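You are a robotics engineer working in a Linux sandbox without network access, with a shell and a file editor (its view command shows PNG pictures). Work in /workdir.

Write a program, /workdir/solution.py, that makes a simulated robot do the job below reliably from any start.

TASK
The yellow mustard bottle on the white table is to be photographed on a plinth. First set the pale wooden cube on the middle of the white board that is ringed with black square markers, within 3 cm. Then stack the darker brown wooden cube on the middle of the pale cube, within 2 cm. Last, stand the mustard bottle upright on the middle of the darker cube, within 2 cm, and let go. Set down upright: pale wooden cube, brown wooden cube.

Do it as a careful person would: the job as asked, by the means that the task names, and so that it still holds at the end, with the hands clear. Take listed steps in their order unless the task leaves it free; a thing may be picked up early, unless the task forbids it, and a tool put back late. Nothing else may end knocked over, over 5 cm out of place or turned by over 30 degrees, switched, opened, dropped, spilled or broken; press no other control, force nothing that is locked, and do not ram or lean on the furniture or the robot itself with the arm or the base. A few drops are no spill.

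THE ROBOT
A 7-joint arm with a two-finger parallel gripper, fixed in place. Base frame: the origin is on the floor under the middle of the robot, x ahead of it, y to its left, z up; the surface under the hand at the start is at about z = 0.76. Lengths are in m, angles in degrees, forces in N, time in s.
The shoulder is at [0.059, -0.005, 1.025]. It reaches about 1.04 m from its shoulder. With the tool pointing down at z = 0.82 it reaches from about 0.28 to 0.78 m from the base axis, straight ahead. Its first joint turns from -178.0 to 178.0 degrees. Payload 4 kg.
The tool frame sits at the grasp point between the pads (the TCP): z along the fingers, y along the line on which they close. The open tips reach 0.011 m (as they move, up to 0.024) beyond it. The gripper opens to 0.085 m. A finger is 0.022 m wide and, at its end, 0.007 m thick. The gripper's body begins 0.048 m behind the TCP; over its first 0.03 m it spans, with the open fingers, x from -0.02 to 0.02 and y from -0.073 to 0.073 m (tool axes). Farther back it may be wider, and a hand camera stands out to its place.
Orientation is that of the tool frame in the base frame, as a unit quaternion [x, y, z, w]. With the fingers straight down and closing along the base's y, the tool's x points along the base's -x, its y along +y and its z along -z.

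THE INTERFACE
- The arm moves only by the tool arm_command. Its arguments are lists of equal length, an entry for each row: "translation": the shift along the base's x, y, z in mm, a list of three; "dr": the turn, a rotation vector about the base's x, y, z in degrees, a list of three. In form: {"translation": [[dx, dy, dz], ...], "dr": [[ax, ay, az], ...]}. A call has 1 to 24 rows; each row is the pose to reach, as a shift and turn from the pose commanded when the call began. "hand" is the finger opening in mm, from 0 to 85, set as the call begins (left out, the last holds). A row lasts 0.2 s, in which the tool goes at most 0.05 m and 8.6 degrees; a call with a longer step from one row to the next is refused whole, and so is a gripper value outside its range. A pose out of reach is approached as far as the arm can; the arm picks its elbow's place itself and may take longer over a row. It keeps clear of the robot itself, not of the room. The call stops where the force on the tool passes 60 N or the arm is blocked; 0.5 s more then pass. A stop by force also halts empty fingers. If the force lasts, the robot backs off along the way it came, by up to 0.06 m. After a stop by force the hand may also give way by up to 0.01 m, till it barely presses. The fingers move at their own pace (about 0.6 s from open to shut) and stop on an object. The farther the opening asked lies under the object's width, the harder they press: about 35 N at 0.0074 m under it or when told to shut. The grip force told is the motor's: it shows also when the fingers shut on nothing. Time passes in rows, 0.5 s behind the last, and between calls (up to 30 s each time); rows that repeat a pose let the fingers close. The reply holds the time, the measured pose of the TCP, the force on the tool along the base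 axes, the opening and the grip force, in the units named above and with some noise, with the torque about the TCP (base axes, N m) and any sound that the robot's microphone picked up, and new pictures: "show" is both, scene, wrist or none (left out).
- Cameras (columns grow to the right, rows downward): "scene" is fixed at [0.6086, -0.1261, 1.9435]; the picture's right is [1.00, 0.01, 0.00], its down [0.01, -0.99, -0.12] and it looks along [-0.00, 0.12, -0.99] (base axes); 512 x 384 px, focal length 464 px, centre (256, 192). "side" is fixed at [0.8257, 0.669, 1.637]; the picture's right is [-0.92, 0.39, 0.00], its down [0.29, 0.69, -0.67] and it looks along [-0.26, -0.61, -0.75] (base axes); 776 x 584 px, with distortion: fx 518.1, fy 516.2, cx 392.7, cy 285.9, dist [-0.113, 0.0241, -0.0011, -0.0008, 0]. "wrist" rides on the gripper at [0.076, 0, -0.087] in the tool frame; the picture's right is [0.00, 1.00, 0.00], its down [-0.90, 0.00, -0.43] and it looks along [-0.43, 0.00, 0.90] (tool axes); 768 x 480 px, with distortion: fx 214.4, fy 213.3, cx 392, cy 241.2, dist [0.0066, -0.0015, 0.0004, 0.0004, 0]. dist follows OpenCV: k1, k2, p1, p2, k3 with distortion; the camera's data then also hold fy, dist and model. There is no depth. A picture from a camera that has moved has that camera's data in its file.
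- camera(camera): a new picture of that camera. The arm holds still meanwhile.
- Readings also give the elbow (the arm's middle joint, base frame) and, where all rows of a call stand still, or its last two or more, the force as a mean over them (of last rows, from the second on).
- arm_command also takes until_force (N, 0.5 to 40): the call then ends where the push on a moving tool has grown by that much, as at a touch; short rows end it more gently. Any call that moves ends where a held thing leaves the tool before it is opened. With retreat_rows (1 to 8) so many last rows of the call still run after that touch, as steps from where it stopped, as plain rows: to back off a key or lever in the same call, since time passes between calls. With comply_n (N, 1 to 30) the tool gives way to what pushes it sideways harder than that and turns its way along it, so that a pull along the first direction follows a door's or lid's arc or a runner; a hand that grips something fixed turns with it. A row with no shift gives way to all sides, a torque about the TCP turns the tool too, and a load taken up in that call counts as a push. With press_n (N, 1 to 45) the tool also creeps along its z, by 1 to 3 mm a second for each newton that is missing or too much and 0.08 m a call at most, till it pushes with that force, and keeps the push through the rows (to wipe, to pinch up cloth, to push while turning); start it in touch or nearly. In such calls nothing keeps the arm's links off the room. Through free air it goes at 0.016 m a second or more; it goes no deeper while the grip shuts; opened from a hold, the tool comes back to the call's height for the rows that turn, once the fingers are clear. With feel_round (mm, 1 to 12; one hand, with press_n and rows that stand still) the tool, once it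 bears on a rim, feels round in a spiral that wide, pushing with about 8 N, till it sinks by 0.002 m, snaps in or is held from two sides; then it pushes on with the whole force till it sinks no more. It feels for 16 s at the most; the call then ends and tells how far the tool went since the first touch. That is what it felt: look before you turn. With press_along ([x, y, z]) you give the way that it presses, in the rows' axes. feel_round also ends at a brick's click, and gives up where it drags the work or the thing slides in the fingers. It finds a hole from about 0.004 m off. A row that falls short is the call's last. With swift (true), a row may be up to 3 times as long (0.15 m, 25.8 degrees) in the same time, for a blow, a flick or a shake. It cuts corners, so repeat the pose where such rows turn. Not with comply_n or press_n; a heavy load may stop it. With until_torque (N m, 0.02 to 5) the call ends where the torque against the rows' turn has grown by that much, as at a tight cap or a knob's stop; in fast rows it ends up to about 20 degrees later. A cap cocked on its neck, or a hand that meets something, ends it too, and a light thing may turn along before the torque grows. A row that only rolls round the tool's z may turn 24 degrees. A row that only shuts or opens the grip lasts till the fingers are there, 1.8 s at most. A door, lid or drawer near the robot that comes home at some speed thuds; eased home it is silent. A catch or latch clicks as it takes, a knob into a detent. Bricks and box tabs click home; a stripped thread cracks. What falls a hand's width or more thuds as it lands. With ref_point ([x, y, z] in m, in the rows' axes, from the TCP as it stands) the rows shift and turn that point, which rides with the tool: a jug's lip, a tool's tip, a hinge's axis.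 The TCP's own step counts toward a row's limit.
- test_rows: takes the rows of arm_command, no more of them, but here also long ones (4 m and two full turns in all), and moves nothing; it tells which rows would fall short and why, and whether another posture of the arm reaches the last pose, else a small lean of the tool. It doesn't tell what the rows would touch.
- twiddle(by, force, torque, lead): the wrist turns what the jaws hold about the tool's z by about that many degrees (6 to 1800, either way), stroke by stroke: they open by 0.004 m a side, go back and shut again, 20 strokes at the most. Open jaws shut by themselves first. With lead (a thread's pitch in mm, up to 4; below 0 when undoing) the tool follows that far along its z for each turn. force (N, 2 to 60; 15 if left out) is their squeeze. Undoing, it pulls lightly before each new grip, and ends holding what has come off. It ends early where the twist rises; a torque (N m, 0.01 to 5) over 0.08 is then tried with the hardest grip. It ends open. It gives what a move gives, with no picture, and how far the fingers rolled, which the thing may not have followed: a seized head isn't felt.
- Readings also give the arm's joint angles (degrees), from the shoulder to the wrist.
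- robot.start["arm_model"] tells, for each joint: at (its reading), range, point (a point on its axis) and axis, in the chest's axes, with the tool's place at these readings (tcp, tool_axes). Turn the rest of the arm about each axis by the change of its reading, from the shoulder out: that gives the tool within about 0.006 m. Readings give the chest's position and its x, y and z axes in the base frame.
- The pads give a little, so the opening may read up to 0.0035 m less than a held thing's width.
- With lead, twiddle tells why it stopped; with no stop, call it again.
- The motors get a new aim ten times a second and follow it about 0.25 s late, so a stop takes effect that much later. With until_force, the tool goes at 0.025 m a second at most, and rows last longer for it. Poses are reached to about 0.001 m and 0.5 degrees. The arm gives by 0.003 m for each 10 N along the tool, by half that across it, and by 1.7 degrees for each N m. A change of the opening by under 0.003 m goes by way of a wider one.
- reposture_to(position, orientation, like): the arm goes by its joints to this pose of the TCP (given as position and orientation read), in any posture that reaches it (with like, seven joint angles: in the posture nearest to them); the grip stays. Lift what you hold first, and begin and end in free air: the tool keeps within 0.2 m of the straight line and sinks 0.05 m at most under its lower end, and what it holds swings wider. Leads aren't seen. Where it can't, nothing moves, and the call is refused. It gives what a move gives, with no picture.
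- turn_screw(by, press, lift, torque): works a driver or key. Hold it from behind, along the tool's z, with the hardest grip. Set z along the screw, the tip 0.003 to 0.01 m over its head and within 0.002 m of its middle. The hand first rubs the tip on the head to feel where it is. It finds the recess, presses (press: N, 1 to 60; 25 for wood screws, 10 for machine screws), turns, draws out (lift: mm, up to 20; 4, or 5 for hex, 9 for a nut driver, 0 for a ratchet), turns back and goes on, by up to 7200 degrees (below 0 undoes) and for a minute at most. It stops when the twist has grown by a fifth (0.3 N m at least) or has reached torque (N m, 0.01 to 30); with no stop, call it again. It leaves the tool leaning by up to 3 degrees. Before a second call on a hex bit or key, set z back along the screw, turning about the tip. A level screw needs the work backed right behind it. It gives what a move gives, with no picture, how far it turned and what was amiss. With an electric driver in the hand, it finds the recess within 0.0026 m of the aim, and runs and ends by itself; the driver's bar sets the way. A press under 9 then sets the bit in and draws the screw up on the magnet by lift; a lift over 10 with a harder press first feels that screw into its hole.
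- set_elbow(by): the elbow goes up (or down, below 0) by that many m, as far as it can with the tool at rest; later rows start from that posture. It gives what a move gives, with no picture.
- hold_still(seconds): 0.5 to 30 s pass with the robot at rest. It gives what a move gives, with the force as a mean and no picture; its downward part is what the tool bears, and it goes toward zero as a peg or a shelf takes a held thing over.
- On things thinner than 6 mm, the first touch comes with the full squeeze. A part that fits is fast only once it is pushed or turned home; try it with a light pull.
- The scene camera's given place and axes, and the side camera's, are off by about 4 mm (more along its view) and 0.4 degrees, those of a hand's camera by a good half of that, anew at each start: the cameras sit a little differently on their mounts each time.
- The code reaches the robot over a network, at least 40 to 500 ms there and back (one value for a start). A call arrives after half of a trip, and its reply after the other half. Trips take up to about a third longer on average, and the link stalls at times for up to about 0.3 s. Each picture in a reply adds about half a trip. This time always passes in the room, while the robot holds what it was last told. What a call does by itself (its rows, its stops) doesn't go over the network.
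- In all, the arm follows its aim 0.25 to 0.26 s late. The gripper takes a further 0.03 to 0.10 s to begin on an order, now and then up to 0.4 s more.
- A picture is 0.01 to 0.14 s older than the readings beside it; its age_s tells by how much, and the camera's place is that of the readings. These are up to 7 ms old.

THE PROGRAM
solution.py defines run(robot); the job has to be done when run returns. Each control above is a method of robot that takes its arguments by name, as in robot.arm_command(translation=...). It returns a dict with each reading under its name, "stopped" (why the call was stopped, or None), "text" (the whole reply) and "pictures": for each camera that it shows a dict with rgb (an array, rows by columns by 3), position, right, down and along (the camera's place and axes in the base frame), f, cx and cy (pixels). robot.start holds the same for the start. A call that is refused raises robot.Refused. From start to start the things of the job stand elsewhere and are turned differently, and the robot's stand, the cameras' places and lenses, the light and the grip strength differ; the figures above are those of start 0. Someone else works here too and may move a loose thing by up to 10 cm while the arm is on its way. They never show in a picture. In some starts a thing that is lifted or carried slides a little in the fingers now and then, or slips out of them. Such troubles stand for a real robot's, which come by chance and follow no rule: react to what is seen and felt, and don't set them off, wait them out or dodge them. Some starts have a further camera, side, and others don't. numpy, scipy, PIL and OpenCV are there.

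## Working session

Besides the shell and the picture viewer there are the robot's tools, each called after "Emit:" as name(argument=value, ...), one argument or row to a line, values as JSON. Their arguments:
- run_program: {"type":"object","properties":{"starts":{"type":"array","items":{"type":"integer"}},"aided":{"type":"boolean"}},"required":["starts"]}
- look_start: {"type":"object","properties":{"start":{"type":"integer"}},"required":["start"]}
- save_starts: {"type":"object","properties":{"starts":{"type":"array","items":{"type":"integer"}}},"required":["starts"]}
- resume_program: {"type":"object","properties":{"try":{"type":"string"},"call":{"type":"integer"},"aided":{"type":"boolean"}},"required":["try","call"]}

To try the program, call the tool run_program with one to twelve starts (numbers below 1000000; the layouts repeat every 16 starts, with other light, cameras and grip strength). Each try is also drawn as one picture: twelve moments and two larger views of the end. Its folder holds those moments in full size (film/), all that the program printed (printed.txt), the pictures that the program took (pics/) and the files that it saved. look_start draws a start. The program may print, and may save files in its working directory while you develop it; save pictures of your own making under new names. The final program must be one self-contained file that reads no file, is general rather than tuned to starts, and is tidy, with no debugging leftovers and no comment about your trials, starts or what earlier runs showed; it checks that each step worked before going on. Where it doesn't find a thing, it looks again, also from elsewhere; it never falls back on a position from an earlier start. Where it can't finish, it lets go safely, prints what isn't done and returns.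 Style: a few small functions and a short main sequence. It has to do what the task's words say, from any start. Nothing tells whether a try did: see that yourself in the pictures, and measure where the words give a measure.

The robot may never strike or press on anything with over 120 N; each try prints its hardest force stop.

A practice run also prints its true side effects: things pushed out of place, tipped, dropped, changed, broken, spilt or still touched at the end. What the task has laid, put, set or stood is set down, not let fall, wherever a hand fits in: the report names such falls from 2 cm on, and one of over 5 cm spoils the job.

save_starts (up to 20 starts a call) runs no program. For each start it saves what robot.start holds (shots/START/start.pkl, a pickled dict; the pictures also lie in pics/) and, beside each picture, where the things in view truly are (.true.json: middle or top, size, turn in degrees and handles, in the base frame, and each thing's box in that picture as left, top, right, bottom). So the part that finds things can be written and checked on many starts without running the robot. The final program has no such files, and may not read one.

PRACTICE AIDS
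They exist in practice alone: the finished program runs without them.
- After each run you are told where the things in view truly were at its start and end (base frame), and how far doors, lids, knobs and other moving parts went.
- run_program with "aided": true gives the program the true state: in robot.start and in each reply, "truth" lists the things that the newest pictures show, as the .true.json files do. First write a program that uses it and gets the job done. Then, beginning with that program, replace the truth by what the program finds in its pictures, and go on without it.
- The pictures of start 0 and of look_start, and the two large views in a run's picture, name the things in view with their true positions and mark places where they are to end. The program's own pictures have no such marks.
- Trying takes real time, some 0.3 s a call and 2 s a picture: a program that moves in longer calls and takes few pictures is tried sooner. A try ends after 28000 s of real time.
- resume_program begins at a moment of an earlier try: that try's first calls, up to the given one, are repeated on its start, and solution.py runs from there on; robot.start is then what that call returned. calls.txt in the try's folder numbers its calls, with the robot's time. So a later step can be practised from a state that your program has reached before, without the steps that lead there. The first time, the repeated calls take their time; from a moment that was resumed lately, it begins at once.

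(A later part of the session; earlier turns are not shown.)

```bash
cd /workdir; ls -la . dev runs | head -100; cat dev/aided.py
```

```text
.:
total 44
drwxr-xr-x  7 agent agent  4096 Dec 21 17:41 .
drwxr-xr-x 22 root  root   4096 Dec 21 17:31 ..
drwxr-xr-x  2 agent agent  4096 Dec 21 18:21 dev
drwxr-xr-x  2 agent agent  4096 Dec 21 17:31 pics
drwxr-xr-x 29 agent agent  4096 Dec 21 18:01 runs
drwxr-xr-x 18 agent agent  4096 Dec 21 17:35 shots
-rw-r--r--  1 agent agent 12566 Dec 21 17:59 solution.py
drwxr-xr-x  3 agent agent  4096 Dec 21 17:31 start0

dev:
total 76
drwxr-xr-x 2 agent agent  4096 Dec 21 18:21 .
drwxr-xr-x 7 agent agent  4096 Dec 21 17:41 ..
-rw-r--r-- 1 agent agent 12566 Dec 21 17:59 aided.py
-rw-r--r-- 1 agent agent  2430 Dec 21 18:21 calib.py
-rw-r--r-- 1 agent agent  2022 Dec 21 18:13 colour.py
-rw-r--r-- 1 agent agent  1078 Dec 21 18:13 data.py
-rw-r--r-- 1 agent agent  3338 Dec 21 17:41 fitshape.py
-rw-r--r-- 1 agent agent  3411 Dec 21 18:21 part_geom.py
-rw-r--r-- 1 agent agent 10980 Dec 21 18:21 part_see.py
-rw-r--r-- 1 agent agent   367 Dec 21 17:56 pole.py
-rw-r--r-- 1 agent agent   589 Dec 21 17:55 sheet.py
-rw-r--r-- 1 agent agent   695 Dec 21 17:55 slides.py
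-rw-r--r-- 1 agent agent  2059 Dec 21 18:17 t_close.py
-rw-r--r-- 1 agent agent   956 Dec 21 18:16 t_survey.py

runs:
total 116
drwxr-xr-x 29 agent agent 4096 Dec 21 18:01 .
drwxr-xr-x  7 agent agent 4096 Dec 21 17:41 ..
drwxr-xr-x  4 agent agent 4096 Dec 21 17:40 002_start0
drwxr-xr-x  4 agent agent 4096 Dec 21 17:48 003_start0
drwxr-xr-x  4 agent agent 4096 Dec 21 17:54 004_start1
drwxr-xr-x  4 agent agent 4096 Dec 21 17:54 004_start10
drwxr-xr-x  4 agent agent 4096 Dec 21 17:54 004_start13
drwxr-xr-x  4 agent agent 4096 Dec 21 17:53 004_start14
drwxr-xr-x  4 agent agent 4096 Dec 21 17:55 004_start2
drwxr-xr-x  4 agent agent 4096 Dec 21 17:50 004_start3
drwxr-xr-x  4 agent agent 4096 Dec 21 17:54 004_start4
drwxr-xr-x  4 agent agent 4096 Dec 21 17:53 004_start5
drwxr-xr-x  4 agent agent 4096 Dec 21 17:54 004_start6
drwxr-xr-x  4 agent agent 4096 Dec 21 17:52 004_start7
drwxr-xr-x  4 agent agent 4096 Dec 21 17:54 004_start8
drwxr-xr-x  4 agent agent 4096 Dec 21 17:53 004_start9
drwxr-xr-x  4 agent agent 4096 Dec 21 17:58 005_start3
drwxr-xr-x  4 agent agent 4096 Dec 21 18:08 006_start1
drwxr-xr-x  4 agent agent 4096 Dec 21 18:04 006_start11
drwxr-xr-x  4 agent agent 4096 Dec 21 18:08 006_start12
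drwxr-xr-x  4 agent agent 4096 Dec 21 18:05 006_start15
drwxr-xr-x  4 agent agent 4096 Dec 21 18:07 006_start17
drwxr-xr-x  4 agent agent 4096 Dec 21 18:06 006_start20
drwxr-xr-x  4 agent agent 4096 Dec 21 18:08 006_start23
drwxr-xr-x  4 agent agent 4096 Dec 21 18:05 006_start24
drwxr-xr-x  4 agent agent 4096 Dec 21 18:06 006_start29
drwxr-xr-x  4 agent agent 4096 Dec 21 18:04 006_start3
drwxr-xr-x  4 agent agent 4096 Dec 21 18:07 006_start7
drwxr-xr-x  4 agent agent 4096 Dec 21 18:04 006_start9
import numpy as np, pickle, itertools, cv2
from scipy.spatial.transform import Rotation as Rot
from scipy.spatial.distance import cdist

TABLE = 0.76
SHOULDER = np.array([0.06, 0, 1.025])
UP = np.array([0, 0, 1.0])

def frame(p, R=None):
    T = np.eye(4); T[:3, 3] = p
    if R is not None: T[:3, :3] = R.as_matrix()
    return T
def turn(deg): return Rot.from_euler('z', deg, degrees=True)
def tool(p, az, tilt): return frame(p, Rot.from_euler('ZYX', [az, -tilt, 180], degrees=True))
def shifted(T, d): return frame(d) @ T
def apply(T, pts): return pts @ T[:3, :3].T + T[:3, 3]
def wrap(a, period=360): return (a + period / 2) % period - period / 2
def bearing(p): return np.degrees(np.arctan2(p[1] - SHOULDER[1], p[0] - SHOULDER[0]))
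def heading(T): return np.degrees(np.arctan2(T[1, 0], T[0, 0]))
def box(w, h): return np.array(list(itertools.product(np.linspace(-w/2, w/2, 5), np.linspace(-w/2, w/2, 5), (-h/2, h/2))))
def lathe(profile, h, power=2.0):
    t = np.linspace(0, 2*np.pi, 24, endpoint=False)
    c, s = (np.sign(v)*abs(v)**(2/power) for v in (np.cos(t), np.sin(t)))
    return np.vstack([np.c_[a*c, b*s, np.full(24, z-h/2)] for z, a, b in profile])
HEIGHT = dict(pale=.064, dark=.06, bottle=.16, can=.102)
SHAPE = dict(pale=box(.06, .064), dark=box(.058, .06), can=lathe([(0, .0335, .0335), (.102, .0335, .0335)], .102),
  bottle=np.vstack([lathe([(0, .042, .024), (.012, .0455, .0275), (.06, .041, .023), (.105, .0455, .026), (.12, .043, .0245), (.13, .0385, .0225), (.14, .0275, .018)], .16, 2.8), lathe([(.163, .0185, .0185), (.186, .003, .003)], .16)]))
HAND = np.array([(0, s*y, z, r) for s in (-1, 1) for y, z, r in [(.044, .004, .011), (.046, -.012, .012), (.05, -.03, .014), (.054, -.05, .02), (.052, -.075, .022), (.04, -.1, .025)]]
   + [(0, y, -.068, .022) for y in (-.025, 0, .025)] + [(0, 0, z, .048) for z in np.arange(-.11, -.33, -.03)] + [(.08, 0, -.1, .025), (.065, 0, -.18, .04)])

def clearance(T, cols):
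    c = apply(T, HAND[:, :3])
    d = np.hypot(cdist(c[:, :2], cols[:, :2]), np.maximum(c[:, 2:] - cols[:, 2], 0))
    return (d - HAND[:, 3:]).min()
def lift_needed(T, balls, cols, margin):
    c = apply(T, balls[:, :3])
    room = (balls[:, 3:] + margin)**2 - cdist(c[:, :2], cols[:, :2], 'sqeuclidean')
    return np.where(room > 0, cols[:, 2] + np.sqrt(abs(room)) - c[:, 2:], 0).max(initial=0)
def in_reach(T):
    w = T[:3, 3] - .31*T[:3, 2] - SHOULDER; d = np.linalg.norm(w)
    if not .28 < d < .718: return False
    rise = np.arcsin(w[2]/d) + np.arccos((.42**2 + d*d - .314**2)/(2*.42*d))
    return rise < np.radians(86)
def angles(T):
    az = np.degrees(np.arctan2(T[0, 1], -T[1, 1])); az = bearing(T[:3, 3]) + wrap(az - bearing(T[:3, 3]))
    return np.array(Rot.from_matrix((tool(0, az, 0)[:3, :3]).T @ T[:3, :3]).as_rotvec(degrees=True)), az
def between(A, B, f):
    (wa, aa), (wb, ab) = angles(A), angles(B)
    return tool(A[:3, 3]*(1-f) + B[:3, 3]*f, aa*(1-f) + ab*f, 0) @ frame(0, Rot.from_rotvec(wa*(1-f) + wb*f, degrees=True))
def step(A, B):
    return B[:3, 3] - A[:3, 3], Rot.from_matrix(B[:3, :3] @ A[:3, :3].T).as_rotvec(degrees=True)
def span(A, B):
    (wa, aa), (wb, ab) = angles(A), angles(B)
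    return max(np.linalg.norm(B[:3, 3] - A[:3, 3]), np.hypot(np.linalg.norm(wb-wa), ab-aa)/200)
def along(way, fractions):
    s = np.cumsum([0] + [span(a, b) + 1e-9 for a, b in zip(way, way[1:])])
    k = np.interp(np.array(fractions)*s[-1], s, np.arange(len(s)))
    return [between(way[i], way[i+1], f - i) for f in k for i in [min(int(f), len(way)-2)]]
def length(way): return sum(span(a, b) for a, b in zip(way, way[1:]))

NAMES = {'pale wooden cube': 'pale', 'dark wooden cube': 'dark', 'mustard bottle': 'bottle', 'soup can': 'can'}
class Arm:
    def __init__(self, robot):
        self.robot = robot; self.log = []; self.world = {}; self.tag = 'start'; self.note(robot.start)
    def note(self, r):
        if 'position' in r:
            self.last = r; self.pose = frame(r['position'], Rot.from_quat(r['orientation']))
        for t in r['truth']:
            if t['name'] in NAMES:
                n = NAMES[t['name']]; T = frame(t['centre'], turn(t['yaw']))
                if n in self.world and 'back' not in self.tag and getattr(self, 'held', None) != n and np.linalg.norm(T[:3, 3] - self.world[n][:3, 3]) > .003: print('   MOVED', n, self.world[n][:3, 3], t, 'tcp', self.pose[:3, 3], self.tag)
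                self.world[n] = T
                if getattr(self, 'held', None) == n: print('   held', self.tag, (np.linalg.inv(self.pose) @ T)[:3, 3].round(4), 'tilt', t['tilt'], 'z', t['foot_top_z'], 'op', self.last['opening'], self.last['contact_force'], self.last['ft_torque'])
            elif 'top' in t and t['name'] == 'marker board': self.board = frame(t['top'], turn(t['yaw']))
        if r['stopped'] or 'sound' in r['text'] or 'heard' in r['text']: print('   STOP', self.tag, r['stopped'], [l for l in r['text'].split('\n') if not l.startswith(('chest', 'joint', 'elbow', 'orient'))])
        self.log.append(dict(tag=self.tag, pose=self.pose, opening=self.last['opening'], truth=r['truth'], held=getattr(self, 'held', None), pictures={k: dict(p, rgb=cv2.imencode('.png', p['rgb'])[1]) for k, p in r['pictures'].items()}))
        return r
    def rows(self, poses):
        s = [step(self.pose, T) for T in poses]
        return dict(translation=[(d*1000).tolist() for d, _ in s], dr=[w.tolist() for _, w in s])
    def can_follow(self, way):
        r = self.robot.test_rows(**self.rows(along([self.pose] + way, np.linspace(0, 1, 25)[1:])))
        if 'would fall short' in r: print('   ', r['text'])
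        return 'would fall short' not in r
    def move(self, way, pace=.03, show=None, **kw):
        way = [self.pose] + way
        n = int(length(way)*1.3/pace) + 2
        v = np.minimum(np.minimum(np.arange(1, n+1), np.arange(n, 0, -1)), max(n/5, 1))
        poses = along(way, np.cumsum(v)/v.sum())
        for part in np.array_split(np.array(poses), -(-n//24)):
            r = self.note(self.robot.arm_command(**self.rows(part), **kw))
            if r['stopped']: break
        d, w = step(self.pose, way[-1])
        print(self.tag, 'err', (d*1000).round(1), w.round(1), 'q', r['joint angles'], 'elbow', r['elbow'][2])
        if show: self.look(*show)
        return r
    def look(self, *cams):
        for c in cams: self.note(self.robot.camera(camera=c))
    def grip(self, mm):
        return self.note(self.robot.arm_command(**self.rows([self.pose]*4), hand=mm))

def columns(world, skip):
    return np.vstack([apply(T, SHAPE[n]) for n, T in world.items() if n != skip])
def grasps(name, T):
    bottle = name == 'bottle'
    for tilt in ((60, 70, 50) if bottle else (35, 25, 45)):
        for k in range(0, 360, 180 if bottle else 90):
            az = heading(T) + k
            G = tool(T[:3, 3] + UP*(.025 if bottle else 0), az, tilt) @ frame([0, 0, -.008])
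            yield G, abs(wrap(az - bearing(T[:3, 3])))/90 + abs(tilt - (60 if bottle else 35))/15
def carry_way(A, B, load, cols, vias):
    balls = np.vstack([HAND, np.c_[load, np.full(len(load), .004)]])
    best = None
    for via in vias:
        B0 = shifted(B, UP*(A[2, 3] - B[2, 3]))
        way = [A, B0]
        if via is not None:
            M = between(A, B0, .5); M[:2, 3] = via; way = [A, M, B0]
        n = int(length(way)/.015) + 2
        way = along(way, np.linspace(0, 1, n))
        h = np.array([max(lift_needed(T, balls, cols, .03), .075) for T in way])
        h = (h - .03*np.maximum(abs(np.arange(n)[:, None] - np.arange(n)) - 1, 0)).max(1)
        way = [shifted(T, UP*z) for T, z in zip(way, h)]
        cost = h.sum() + 10*sum(not in_reach(T) for T in way)
        if best is None or cost < best[0]: best = cost, way
    return best[1]
def plan(arm, name, goal, yaws):
    T = arm.world[name]; cols = columns(arm.world, name); out = []
    for G, cost in grasps(name, T):
        pre = shifted(G @ frame([0, 0, -.07]), UP*.02)
        c = min(clearance(X, cols) for X in (G, between(G, pre, .5), pre))
        if c < .004 or not (in_reach(G) and in_reach(pre) and in_reach(shifted(pre, UP*.06))): continue
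        for yaw, ycost in yaws:
            P = frame(goal, turn(yaw - angles(G)[1] + heading(T))) @ np.linalg.inv(T) @ G
            c2 = min(clearance(X, cols) for X in (P, P @ frame([0, 0, -.05])))
            if c2 < .004 or not in_reach(shifted(P, UP*.06)): continue
            out.append((cost + ycost + 100*max(.025-c, 0) + 100*max(.025-c2, 0), G, pre, P))
    for cost, G, pre, P in sorted(out, key=lambda o: o[0])[:10]:
        if arm.can_follow([shifted(pre, UP*.06), pre, G, shifted(G, UP*.075), shifted(P, UP*.075), P]):
            print('plan', name, round(cost, 2), angles(G), angles(P))
            return G, pre, P
    raise RuntimeError('no plan')
def travel(arm, B, show):
    way = along([arm.pose, B], np.linspace(0, 1, 20)); cols = columns(arm.world, None)
    arm.move([shifted(T, UP*lift_needed(T, HAND, cols, .02)) for T in way[1:-1]] + [B], show=show)
def main(arm):
    robot = arm.robot
    az = bearing(arm.board[:3, 3])
    def post(r, tilt, z=1.12): return tool(np.r_[SHOULDER[:2], z] + turn(az).apply([r, 0, 0]), az, tilt)
    def home(first=False):
        arm.tag = 'home'
        if not first: travel(arm, post(.56, 22), None)
        for k in range(4):
            q = arm.last['joint angles']
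            if not first and abs(q[2]) < 30 and abs(q[4]) < 45: break
            H = post(.56 - .01*k, 22)
            try:
                arm.note(robot.reposture_to(position=H[:3, 3].tolist(), orientation=Rot.from_matrix(H[:3, :3]).as_quat().tolist(), like=[az, 18, 0, 78, 0, 62, 0]))
                print('repostured', q, arm.last['joint angles']); break
            except robot.Refused: print('refused')
        arm.look('wrist')
    home(True); arm.look('scene')
    for name, base in (('pale', None), ('dark', 'pale'), ('bottle', 'dark')):
        for attempt in range(4):
            top = arm.board[:3, 3] if base is None else arm.world[base][:3, 3] + UP*HEIGHT[base]/2
            goal = top + UP*HEIGHT[name]/2
            if np.linalg.norm(goal - arm.world[name][:3, 3]) < .01: break
            b = bearing(top); y0 = b if base is None else b + wrap(heading(arm.world[base]) - b, 90)
            yaws = [(y0 + d, abs(d)/40) for d in (0, 15, -15, 30, -30, 45, -45)]
            G, pre, P = plan(arm, name, goal, yaws); T0 = arm.world[name]
            moved = lambda: np.linalg.norm((arm.world[name] - T0)[:3, 3]) > .003
            arm.tag = name + ' high'; travel(arm, shifted(pre, UP*.06), ['wrist'])
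            if moved(): home(); continue
            arm.tag = name + ' pre'; arm.move([pre], show=['wrist', 'wrist'])
            if moved(): arm.look('wrist', 'wrist', 'wrist'); home(); continue
            arm.tag = name + ' at'; arm.move([G], pace=.015, show=['wrist'])
            if moved(): arm.move([pre]); home(); continue
            arm.held = name; arm.tag = name + ' shut'; arm.grip(0)
            arm.tag = name + ' lift'; r = arm.move([shifted(G, UP*.075)], pace=.02, show=['wrist'])
            load = apply(np.linalg.inv(G) @ T0, SHAPE[name])
            vias = [None] + [apply(arm.board, np.array([x, y, 0]))[:2] for x in (-.25, -.12) for y in (-.2, 0, .2)]
            way = carry_way(G, P, load, columns(arm.world, name), vias); way[-1] = shifted(P, UP*.06)
            ok = lambda: not r['stopped'] and arm.last['opening'] > .03
            if ok(): arm.tag = name + ' carry'; r = arm.move(way[:len(way)*2//3], show=['wrist'])
            if ok(): arm.tag = name + ' over'; r = arm.move(way[len(way)*2//3:], pace=.02, show=['wrist', 'scene'])
            if ok():
                P = shifted(arm.pose, goal - arm.world[name][:3, 3])
                arm.tag = name + ' near'; arm.move([shifted(P, UP*.008)], pace=.01)
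                arm.tag = name + ' touch'; arm.move([shifted(P, -UP*.01)], pace=.002, until_force=3, show=['wrist'])
            else: arm.tag = name + ' lost'; arm.look('wrist', 'scene')
            arm.tag = name + ' open'; arm.grip(85); arm.held = None
            arm.tag = name + ' back'; B = arm.pose @ frame([0, 0, -.07]); arm.move([B, shifted(B, UP*.04)], pace=.015, show=['wrist'])
            home(); arm.look('scene')
def run(robot):
    np.set_printoptions(suppress=True, precision=4)
    global print
    import builtins, functools
    print = functools.partial(builtins.print, file=open('dev.txt', 'w'), flush=True)
    arm = Arm(robot)
    try: main(arm)
    except Exception as e:
        print('FAILED', e)
    pickle.dump(arm.log, open('log.pkl', 'wb'))
```

```bash
cd /workdir/dev; cat part_geom.py; echo ------------; cat part_see.py
```

```text
"""Stack the pale cube, the dark cube and the mustard bottle on the middle of the marker board.

The hand camera finds each thing by fitting a model of its shape to its outline. Every round
surveys the table and does the first step that is still open, so a thing that was moved or
has slipped is simply found and fetched again. Poses are 4 x 4 matrices in the base frame.
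"""
import itertools

import cv2
import numpy as np
from scipy import ndimage
from scipy.spatial.distance import cdist
from scipy.spatial.transform import Rotation

UP = np.array([0.0, 0.0, 1.0])
TABLE_GUESS = 0.76
BOARD_THICKNESS = 0.003
MARKER_SIDE = 0.06
MARKERS = np.array([(0.1057 * (i - 2), 0.1246 * (j - 2.5)) for i in range(5) for j in range(6)
                    if i in (0, 4) or j in (0, 5)])
ORDER = ("pale cube", "dark cube", "bottle")
PALE, DARK, BOTTLE = ORDER
CAN = "can"
HEIGHT = {PALE: 0.064, DARK: 0.060, BOTTLE: 0.160, CAN: 0.102}
WIDTH = {PALE: 0.060, DARK: 0.058, BOTTLE: 0.054, CAN: 0.067}
COLOUR = {PALE: "wood", DARK: "wood", BOTTLE: "yellow", CAN: "red"}


# ---------------------------------------------------------------- geometry

def frame(position, rotation=None):
    pose = np.eye(4)
    pose[:3, 3] = position
    if rotation is not None:
        pose[:3, :3] = rotation.as_matrix()
    return pose


def turn(axes, *degrees):
    return Rotation.from_euler(axes, np.squeeze(degrees), degrees=True)


def apply(pose, points):
    return np.asarray(points) @ pose[:3, :3].T + pose[:3, 3]


def raised(pose, height):
    return frame(UP * height) @ pose


def wrap(angle, period=360):
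    return (angle + period / 2) % period - period / 2


def heading(pose):
    return np.degrees(np.arctan2(pose[1, 0], pose[0, 0]))


def lean(pose):
    return np.degrees(np.arccos(np.clip(pose[2, 2], -1, 1)))


def apart(a, b):
    """Level distance between two poses."""
    return np.linalg.norm(a[:2, 3] - b[:2, 3])


def difference(a, b):
    """Shift and rotation vector (degrees) that take pose a to pose b."""
    return b[:3, 3] - a[:3, 3], Rotation.from_matrix(b[:3, :3] @ a[:3, :3].T).as_rotvec(degrees=True)


def corners(name):
    return np.array(list(itertools.product((-0.5, 0.5), repeat=3))) * [WIDTH[name], WIDTH[name], HEIGHT[name]]


def rings(name, profile, squareness=2.0):
    """Points on level rings, each given as (height, half length, half width)."""
    angle = np.linspace(0, 2 * np.pi, 24, endpoint=False)
    x, y = (np.sign(v) * abs(v) ** (2 / squareness) for v in (np.cos(angle), np.sin(angle)))
    return np.vstack([np.c_[a * x, b * y, np.full(24, z - HEIGHT[name] / 2)] for z, a, b in profile])


# Each thing as convex parts, about its middle.
PARTS = {
    PALE: [corners(PALE)],
    DARK: [corners(DARK)],
    CAN: [rings(CAN, [(z, 0.0335, 0.0335) for z in (0, 0.102)])],
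    BOTTLE: [rings(BOTTLE, [(0.0, 0.041, 0.022), (0.012, 0.045, 0.026), (0.03, 0.0445, 0.025),
                            (0.06, 0.041, 0.023)], 2.8),
             rings(BOTTLE, [(0.06, 0.041, 0.023), (0.08, 0.043, 0.0245), (0.105, 0.045, 0.0255),
                            (0.12, 0.043, 0.0245), (0.13, 0.0385, 0.0225), (0.14, 0.0275, 0.018)], 2.8),
             rings(BOTTLE, [(0.150, 0.0183, 0.0183), (0.161, 0.0183, 0.0183)]),
             rings(BOTTLE, [(0.162, 0.012, 0.012), (0.173, 0.0085, 0.0085), (0.184, 0.0035, 0.0035)])],
}
POINTS = {name: np.vstack(parts) for name, parts in PARTS.items()}

------------

# ---------------------------------------------------------------- seeing

class View:
    """A picture with its camera, split up by colour."""

    def __init__(self, picture):
        self.origin = np.array(picture["position"])
        self.axes = np.array([picture["right"], picture["down"], picture["along"]])
        self.focal = np.array([picture["f"], picture.get("fy", picture["f"])])
        self.centre = np.array([picture["cx"], picture["cy"]]) - 0.5
        lens = np.array([[self.focal[0], 0, self.centre[0]], [0, self.focal[1], self.centre[1]], [0, 0, 1]])
        rgb = cv2.undistort(picture["rgb"], lens, np.array(picture.get("dist", [0.0] * 5), float))
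        rgb = cv2.GaussianBlur(rgb.astype(np.float32), (0, 0), 0.6)
        grey = rgb.min(2)
        white = np.median(rgb[grey >= np.percentile(grey, 85)], axis=0)
        hue, sat, self.value = cv2.split(cv2.cvtColor(rgb / white, cv2.COLOR_RGB2HSV))
        self.paleness = self.value / (sat + 1e-3)
        masks = {"wood": (abs(hue - 28) < 10) & (sat > np.where(self.value > 0.6, 0.2, 0.34)) & (sat < 0.56),
                 "yellow": (abs(hue - 48) < 10) & (sat > 0.4),
                 "red": (abs(wrap(hue)) < 14) & (sat > 0.35)}
        self.masks = {colour: ndimage.binary_fill_holes(ndimage.binary_opening(mask & (self.value > 0.12)))
                      for colour, mask in masks.items()}
        # An edge is the thing's own only where plain background lies beside it: not a finger, label or lid.
        white = (self.value > 0.55) & (sat < 0.15)
        smooth = cv2.morphologyEx(self.value, cv2.MORPH_GRADIENT, np.ones((3, 3))) < 0.12
        plain = {"wood": white, "yellow": white | (self.value > 0.45) & (abs(hue - 26) < 10) & (sat > 0.3),
                 "red": ndimage.binary_opening(white & ndimage.binary_dilation(smooth), np.ones((7, 7)))}
        self.edges = {colour: edges(mask, plain[colour]) for colour, mask in self.masks.items()}

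    def depth(self, point):
        return (point - self.origin) @ self.axes[2]

    def project(self, points):
        local = (points - self.origin) @ self.axes.T
        return local[..., :2] / np.maximum(local[..., 2:], 0.01) * self.focal + self.centre

    def on_level(self, pixels, z):
        """Where the rays of these pixels meet the level z; not a number where they do not."""
        rays = np.c_[(np.reshape(pixels, (-1, 2)) - self.centre) / self.focal, np.ones(np.size(pixels) // 2)] @ self.axes
        reach = (z - self.origin[2]) / rays[:, 2]
        return self.origin + rays * np.where(reach > 0, reach, np.nan)[:, None]


def edges(mask, plain):
    """The pixels round a mask, and for each whether plain background lies beside it."""
    contours = cv2.findContours(mask.astype(np.uint8), cv2.RETR_EXTERNAL, cv2.CHAIN_APPROX_NONE)[0]
    pixels = np.vstack([np.zeros((0, 2), int)] + [contour[:, 0] for contour in contours if len(contour) > 12])
    beside = ndimage.binary_dilation(plain & ~mask, np.ones((5, 5)))
    return pixels, beside[pixels[:, 1], pixels[:, 0]]


def sample(image, pixels):
    return ndimage.map_coordinates(image, [pixels[..., 1], pixels[..., 0]], order=1, mode="constant", cval=0.0)


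def silhouette(view, name, pose):
    """The convex outlines of a thing's parts in a view."""
    return [cv2.convexHull(view.project(apply(pose, part)).astype(np.float32))[:, 0] for part in PARTS[name]]


def outside_by(pixels, outlines):
    """Signed distance of pixels from the union of convex outlines."""
    distance = np.full(len(pixels), np.inf)
    for outline in outlines:
        sides = np.roll(outline, -1, 0) - outline
        normals = np.c_[sides[:, 1], -sides[:, 0]] / (np.linalg.norm(sides, axis=1)[:, None] + 1e-9)
        distance = np.minimum(distance, (pixels @ normals.T - (outline * normals).sum(1)).max(1))
    return distance


def covers(view, name, pose, others):
    """Outlines of the other things that may hide this one or merge with it."""
    return [outline for other, place in others.items() if view.depth(place[:3, 3]) > 0.06
            and (COLOUR[other] == COLOUR[name] or view.depth(place[:3, 3]) < view.depth(pose[:3, 3]))
            for outline in silhouette(view, other, place)]


def evidence(view, name, pose, others):
    """The edge pixels that may belong to a thing near this pose, and how many pixels a millimetre takes there."""
    pixels, own = view.edges[COLOUR[name]]
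    size = 0.001 * view.focal[0] / max(view.depth(pose[:3, 3]), 0.08)
    near = outside_by(pixels, silhouette(view, name, pose)) < 30 * size
    near &= outside_by(pixels, covers(view, name, pose, others)) > 2 + 2 * size
    keep = np.flatnonzero(near)
    stride = 1 + len(keep) // 250
    return pixels[keep[::stride]], own[keep[::stride]], size, stride


def misfit(view, name, pose, pixels, own):
    """How far edge pixels lie off the thing's outline; those that may not be its own may lie inside it."""
    distance = outside_by(pixels, silhouette(view, name, pose)) + 0.5
    return np.where(own, distance, np.maximum(distance, 0))


def nudged(pose, twist):
    """The pose after a shift (m) and a turn about its middle (degrees), along the base axes."""
    turned = frame(pose[:3, 3] + twist[:3], Rotation.from_rotvec(twist[3:], degrees=True))
    turned[:3, :3] = turned[:3, :3] @ pose[:3, :3]
    return turned


PRIOR = 20
ON_LEVEL = np.diag([0.03, 0.03, 0.002, 0, 0, 45])[[0, 1, 2, 5]]


def fit(name, start, views, others, freedom=ON_LEVEL):
    """Match a thing's outline to the views, and tell how much of it they confirm (at most 1).

    The rows of freedom are the twists that the thing may have made, at their likely sizes."""
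    views = [view for view in views if view.depth(start[:3, 3]) > 0.03]
    if not views:
        return start, -1
    amounts, probes = np.zeros(len(freedom)), 0.01 * np.vstack([np.zeros(len(freedom)), np.eye(len(freedom))])
    for tolerance in (15, 6, 2, 0.5):
        seen = [(view, *evidence(view, name, nudged(start, amounts @ freedom), others)) for view in views]
        scale = np.hstack([np.full(len(pixels), 0.7 + tolerance * size) for _, pixels, _, size, _ in seen])
        for _ in range(3):
            poses = [nudged(start, (amounts + probe) @ freedom) for probe in probes]
            errors = np.array([np.hstack([misfit(view, name, pose, pixels, own) for view, pixels, own, *_ in seen])
                               for pose in poses])
            slopes = (errors[1:] - errors[0]) / 0.01
            weighted = slopes / (1 + (errors[0] / scale) ** 2)
            amounts -= np.linalg.solve(weighted @ slopes.T + PRIOR * np.eye(len(freedom)),
                                       weighted @ errors[0] + PRIOR * amounts)
    pose, votes = nudged(start, amounts @ freedom), []
    for view, pixels, own, size, stride in seen:
        errors, slack = misfit(view, name, pose, pixels, own), 1 + 1.5 * size
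        right, wrong = own & (abs(errors) < slack), (abs(errors) >= slack) & (errors < 3 + 10 * size)
        girth = cv2.arcLength(cv2.convexHull(np.vstack(silhouette(view, name, pose))), True)
        votes.append((right.sum() - wrong.sum()) * stride / girth)
    return pose, (max(votes) + np.mean(votes)) / 2


def looks_like(name, pose, views):
    """Tell the two cubes apart by the tone of their top faces."""
    if name not in (PALE, DARK):
        return True
    top = apply(pose, [(x, y, HEIGHT[name] / 2) for x in (-0.015, 0, 0.015) for y in (-0.015, 0, 0.015)])
    tones = np.hstack([sample(view.paleness * view.masks["wood"], view.project(top)) for view in views])
    return tones.any() and (np.median(tones[tones > 0]) > 2.15) == (name == PALE)


def spots(view, name, z, others):
    """Middles of the patches of a thing's colour that other things do not account for, on the level z."""
    mask = view.masks[COLOUR[name]].astype(np.uint8)
    for other, place in others.items():
        if COLOUR[other] == COLOUR[name] and view.depth(place[:3, 3]) > 0.06:
            cv2.fillPoly(mask, [outline.astype(np.int32) for outline in silhouette(view, other, place)], 0)
    room = cv2.distanceTransform(mask, cv2.DIST_L2, 5)
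    for _ in range(8):
        _, radius, _, pixel = cv2.minMaxLoc(room)
        if radius < 2:
            return
        cv2.circle(room, pixel, int(2 * radius) + 2, 0, -1)
        spot = view.on_level(pixel, z)[0]
        if (0.003 if name == CAN else 0.01) < radius * view.depth(spot) / view.focal[0] < 0.07:
            yield spot


def resting(name, level):
    """The poses, at the origin, in which a thing may stand on a level."""
    yaws = {BOTTLE: range(0, 180, 45), CAN: [0]}.get(name, range(0, 90, 30))
    return [frame(UP * (level + HEIGHT[name] / 2), turn("z", yaw)) for yaw in yaws]


def find(name, views, rests, others):
    """The best match for a thing in any of the given resting poses, or None."""
    matches = []
    for rest in rests:
        tried = []
        for spot in itertools.chain(*(spots(view, name, rest[2, 3], others) for view in views)):
            if all(np.linalg.norm(spot - earlier) > 0.015 for earlier in tried):
                tried.append(spot)
                matches.append(fit(name, frame(spot * [1, 1, 0]) @ rest, views, others))
    matches = [(pose, score) for pose, score in matches if looks_like(name, pose, views)]
    return max(matches, key=lambda match: match[1], default=(None, -1))


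def markers(view, z):
    """Middles and directions of the black squares that a view shows on the level z."""
    found = []
    for contour in cv2.findContours((view.value < 0.55).astype(np.uint8), cv2.RETR_LIST, cv2.CHAIN_APPROX_NONE)[0]:
        points = view.on_level(contour, z)[:, :2].astype(np.float32)
        if len(points) > 20 and np.isfinite(points).all():
            middle, sides, angle = cv2.minAreaRect(points * 1000)
            square = cv2.contourArea(cv2.convexHull(points * 1000)) > 0.85 * np.prod(sides)
            if square and np.allclose(np.array(sides) / 1000, MARKER_SIDE, atol=0.01):
                found.append((middle[0] / 1000, middle[1] / 1000, angle))
    return np.reshape(found, (-1, 3))


def find_board(view, z):
    """The pose of the middle of the board's top, from the ring of markers, or None."""
    found = markers(view, z)
    if len(found) < 9:
        return None
    seen = found[:, :2] @ [1, 1j]
    ring = MARKERS @ [1, 1j]
    along = np.exp(1j * np.angle(np.exp(4j * np.radians(found[:, 2])).sum()) / 4)
    guesses = [point + way * (ring - corner) for way in (along, 1j * along) for point in seen for corner in ring]
    gaps = max((abs(guess[:, None] - seen) for guess in guesses), key=lambda gap: (gap < 0.022).sum())
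    model, match = np.nonzero(gaps < 0.022)
    if len(model) < 9:
        return None
    middle, way = np.linalg.lstsq(np.c_[np.ones(len(model)), ring[model]], seen[match], rcond=None)[0]
    position = view.origin + (np.array([middle.real, middle.imag, z]) - view.origin) / abs(way)
    return frame(position, turn("z", np.degrees(np.angle(way))))
```

```bash
cd /workdir/dev; cat data.py; echo -----------; cat t_survey.py; echo -----------; cat t_close.py; echo ----------; cat sheet.py; nproc; free -g
```

```text
import pickle, glob, cv2, numpy as np
from scipy.spatial.transform import Rotation as Rot
N={'pale wooden cube':'pale','dark wooden cube':'dark','mustard bottle':'bottle','soup can':'can'}
def entries(pattern, cam='wrist', tags=None):
    for d in sorted(glob.glob(pattern)):
        try: log=pickle.load(open(d+'/log.pkl','rb'))
        except FileNotFoundError: continue
        world={}
        for i,e in enumerate(log):
            for t in e['truth']:
                T=np.eye(4); T[:3,:3]=Rot.from_euler('z',t.get('yaw',0),degrees=True).as_matrix()
                if t['name'] in N: T[:3,3]=t['centre']; world[N[t['name']]]=T; world[N[t['name']]+'_tilt']=t['tilt']
                elif t['name']=='marker board' and 'top' in t: T[:3,3]=t['top']; world['board']=T
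            if cam in e['pictures'] and (tags is None or any(t in e['tag'] for t in tags)):
                p=dict(e['pictures'][cam]); p['rgb']=cv2.imdecode(p['rgb'],1)
                yield dict(e,run=d.split('/')[-1],i=i,pic=p,world=dict(world),seen={N[t['name']] for t in e['truth'] if t['name'] in N})
-----------
import sys,time; sys.path.insert(0,'dev')
from data import *
exec(open('dev/part_geom.py').read()+open('dev/part_see.py').read())
np.set_printoptions(precision=1,suppress=True,linewidth=200)
import itertools as it
K={'pale':PALE,'dark':DARK,'bottle':BOTTLE,'can':CAN}
for run,es in it.groupby(entries('runs/00[34]_*',tags=['survey']),key=lambda e:e['run']):
    es=list(es); t=time.time(); vs=[View(e['pic']) for e in es]; w=es[-1]['world']
    B=find_board(vs[-1],.763); out=f"{run[-7:]} board {(B-w['board'])[:3,3]*1000} {len(markers(vs[-1],.763))}"
    known={}
    for n in ('bottle','can','pale','dark'):
        T,s=find(K[n],vs,resting(K[n],B[2,3]-(0 if n=='bottle' else .003)),known)
        if T is None: out+=f' | {n} none'; continue
        known[K[n]]=T
        out+=f" | {n} {(T-w[n])[:2,3]*1000 if n in w else T[:2,3]*100} {wrap(heading(T)-heading(w.get(n,T)),180 if n=='bottle' else 90):.0f} s{s:.2f}"
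    print(out,f'{time.time()-t:.1f}s')
-----------
import sys,time; sys.path.insert(0,'dev')
from data import *
exec(open('dev/part_geom.py').read()+open('dev/part_see.py').read())
np.set_printoptions(precision=1,suppress=True,linewidth=200)
import collections
K={'pale':PALE,'dark':DARK,'bottle':BOTTLE,'can':CAN}
rng=np.random.default_rng(0); R=collections.defaultdict(list)
def draw(e,v,n,T,others):
    im=cv2.resize(e['pic']['rgb'][:,:,::-1],None,fx=2,fy=2)
    for u in v.project(apply(T,outline(v,n,T,shadows(v,others)))): cv2.circle(im,tuple(((u+.5)*2).astype(int).tolist()),2,(255,0,0),-1)
    im=im[200:900,500:1060].copy(); cv2.putText(im,e['run'][-7:]+e['tag'],(5,20),0,.7,(0,0,255),2); return im
bad=[]
for e in entries('runs/00[346]_*',tags=['high','pre',' at','lift','carry','over','back']):
    n,st=e['tag'].split()
    if n not in e['seen']: continue
    v=View(e['pic']); T=e['world'][n]; tl=e['world'][n+'_tilt']
    others={K[k]:e['world'][k] for k in K if k!=n and k in e['world']}
    if st in('lift','carry','over'):
        if e['opening']<.04: continue
        y=e['pose'][:3,1]; x=np.cross(y,UP)
        F=np.array([np.r_[x*.01,0,0,0],np.r_[UP*.02,0,0,0],np.r_[y*.004,0,0,0],np.r_[0,0,0,y*6],np.r_[0,0,0,UP*1]])
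        P,s=fit(K[n],nudged(T,np.r_[0,0,.008,0,0,0]),[v],others,F); st='held'
    else:
        F=np.diag([.03,.03,.001,0,0,30])[[0,1,2,5]]
        P,s=fit(K[n],nudged(T,np.r_[rng.normal(0,.005,2),0,0,0,rng.normal(0,5)]),[v],others,F)
    y=e['pose'][:3,1]; x=np.cross(UP,y); d=(P-T)[:3,3]*1000
    r=[d@x,d@y,d[2],wrap(heading(P)-heading(T)),lean(P)-tl,s]; R[n,st].append(r)
    if s<.35 or np.abs(d).max()>10 or abs(r[4])>4: print(e['run'],e['tag'],np.array(r),tl); bad.append(draw(e,v,K[n],P,others))
for k in sorted(R):
    a=np.array(R[k]); print(k,len(a),'mean',a.mean(0),'sd',a.std(0),'max',abs(a).max(0)[:5],'smin %.2f'%a[:,5].min())
bad=bad[::max(1,len(bad)//8)][:8]
while len(bad)%4: bad.append(bad[0]*0)
if bad: cv2.imwrite('/tmp/a.png',cv2.resize(np.vstack([np.hstack(bad[i:i+4]) for i in range(0,len(bad),4)]),None,fx=.7,fy=.7,interpolation=cv2.INTER_AREA))
----------
import pickle,sys,numpy as np,cv2
log=pickle.load(open(sys.argv[1]+'/log.pkl','rb')); ims=[]
pat=sys.argv[2].split(',') if len(sys.argv)>2 else ['']
for e in log:
    if 'wrist' in e['pictures'] and any(p in e['tag'] for p in pat):
        im=cv2.imdecode(e['pictures']['wrist']['rgb'],1)[:,:,::-1][:400,150:630].copy()
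        im=cv2.resize(im,None,fx=.66,fy=.66,interpolation=cv2.INTER_AREA); cv2.putText(im,e['tag'],(5,20),0,.6,(0,0,255),2); ims.append(im)
while len(ims)%6: ims.append(ims[0]*0)
cv2.imwrite('/tmp/a.png',np.vstack([np.hstack(ims[i:i+6]) for i in range(0,len(ims),6)]))
2
               total        used        free      shared  buff/cache   available
Mem:               3           0           3           0           0           3
Swap:              0           0           0
```

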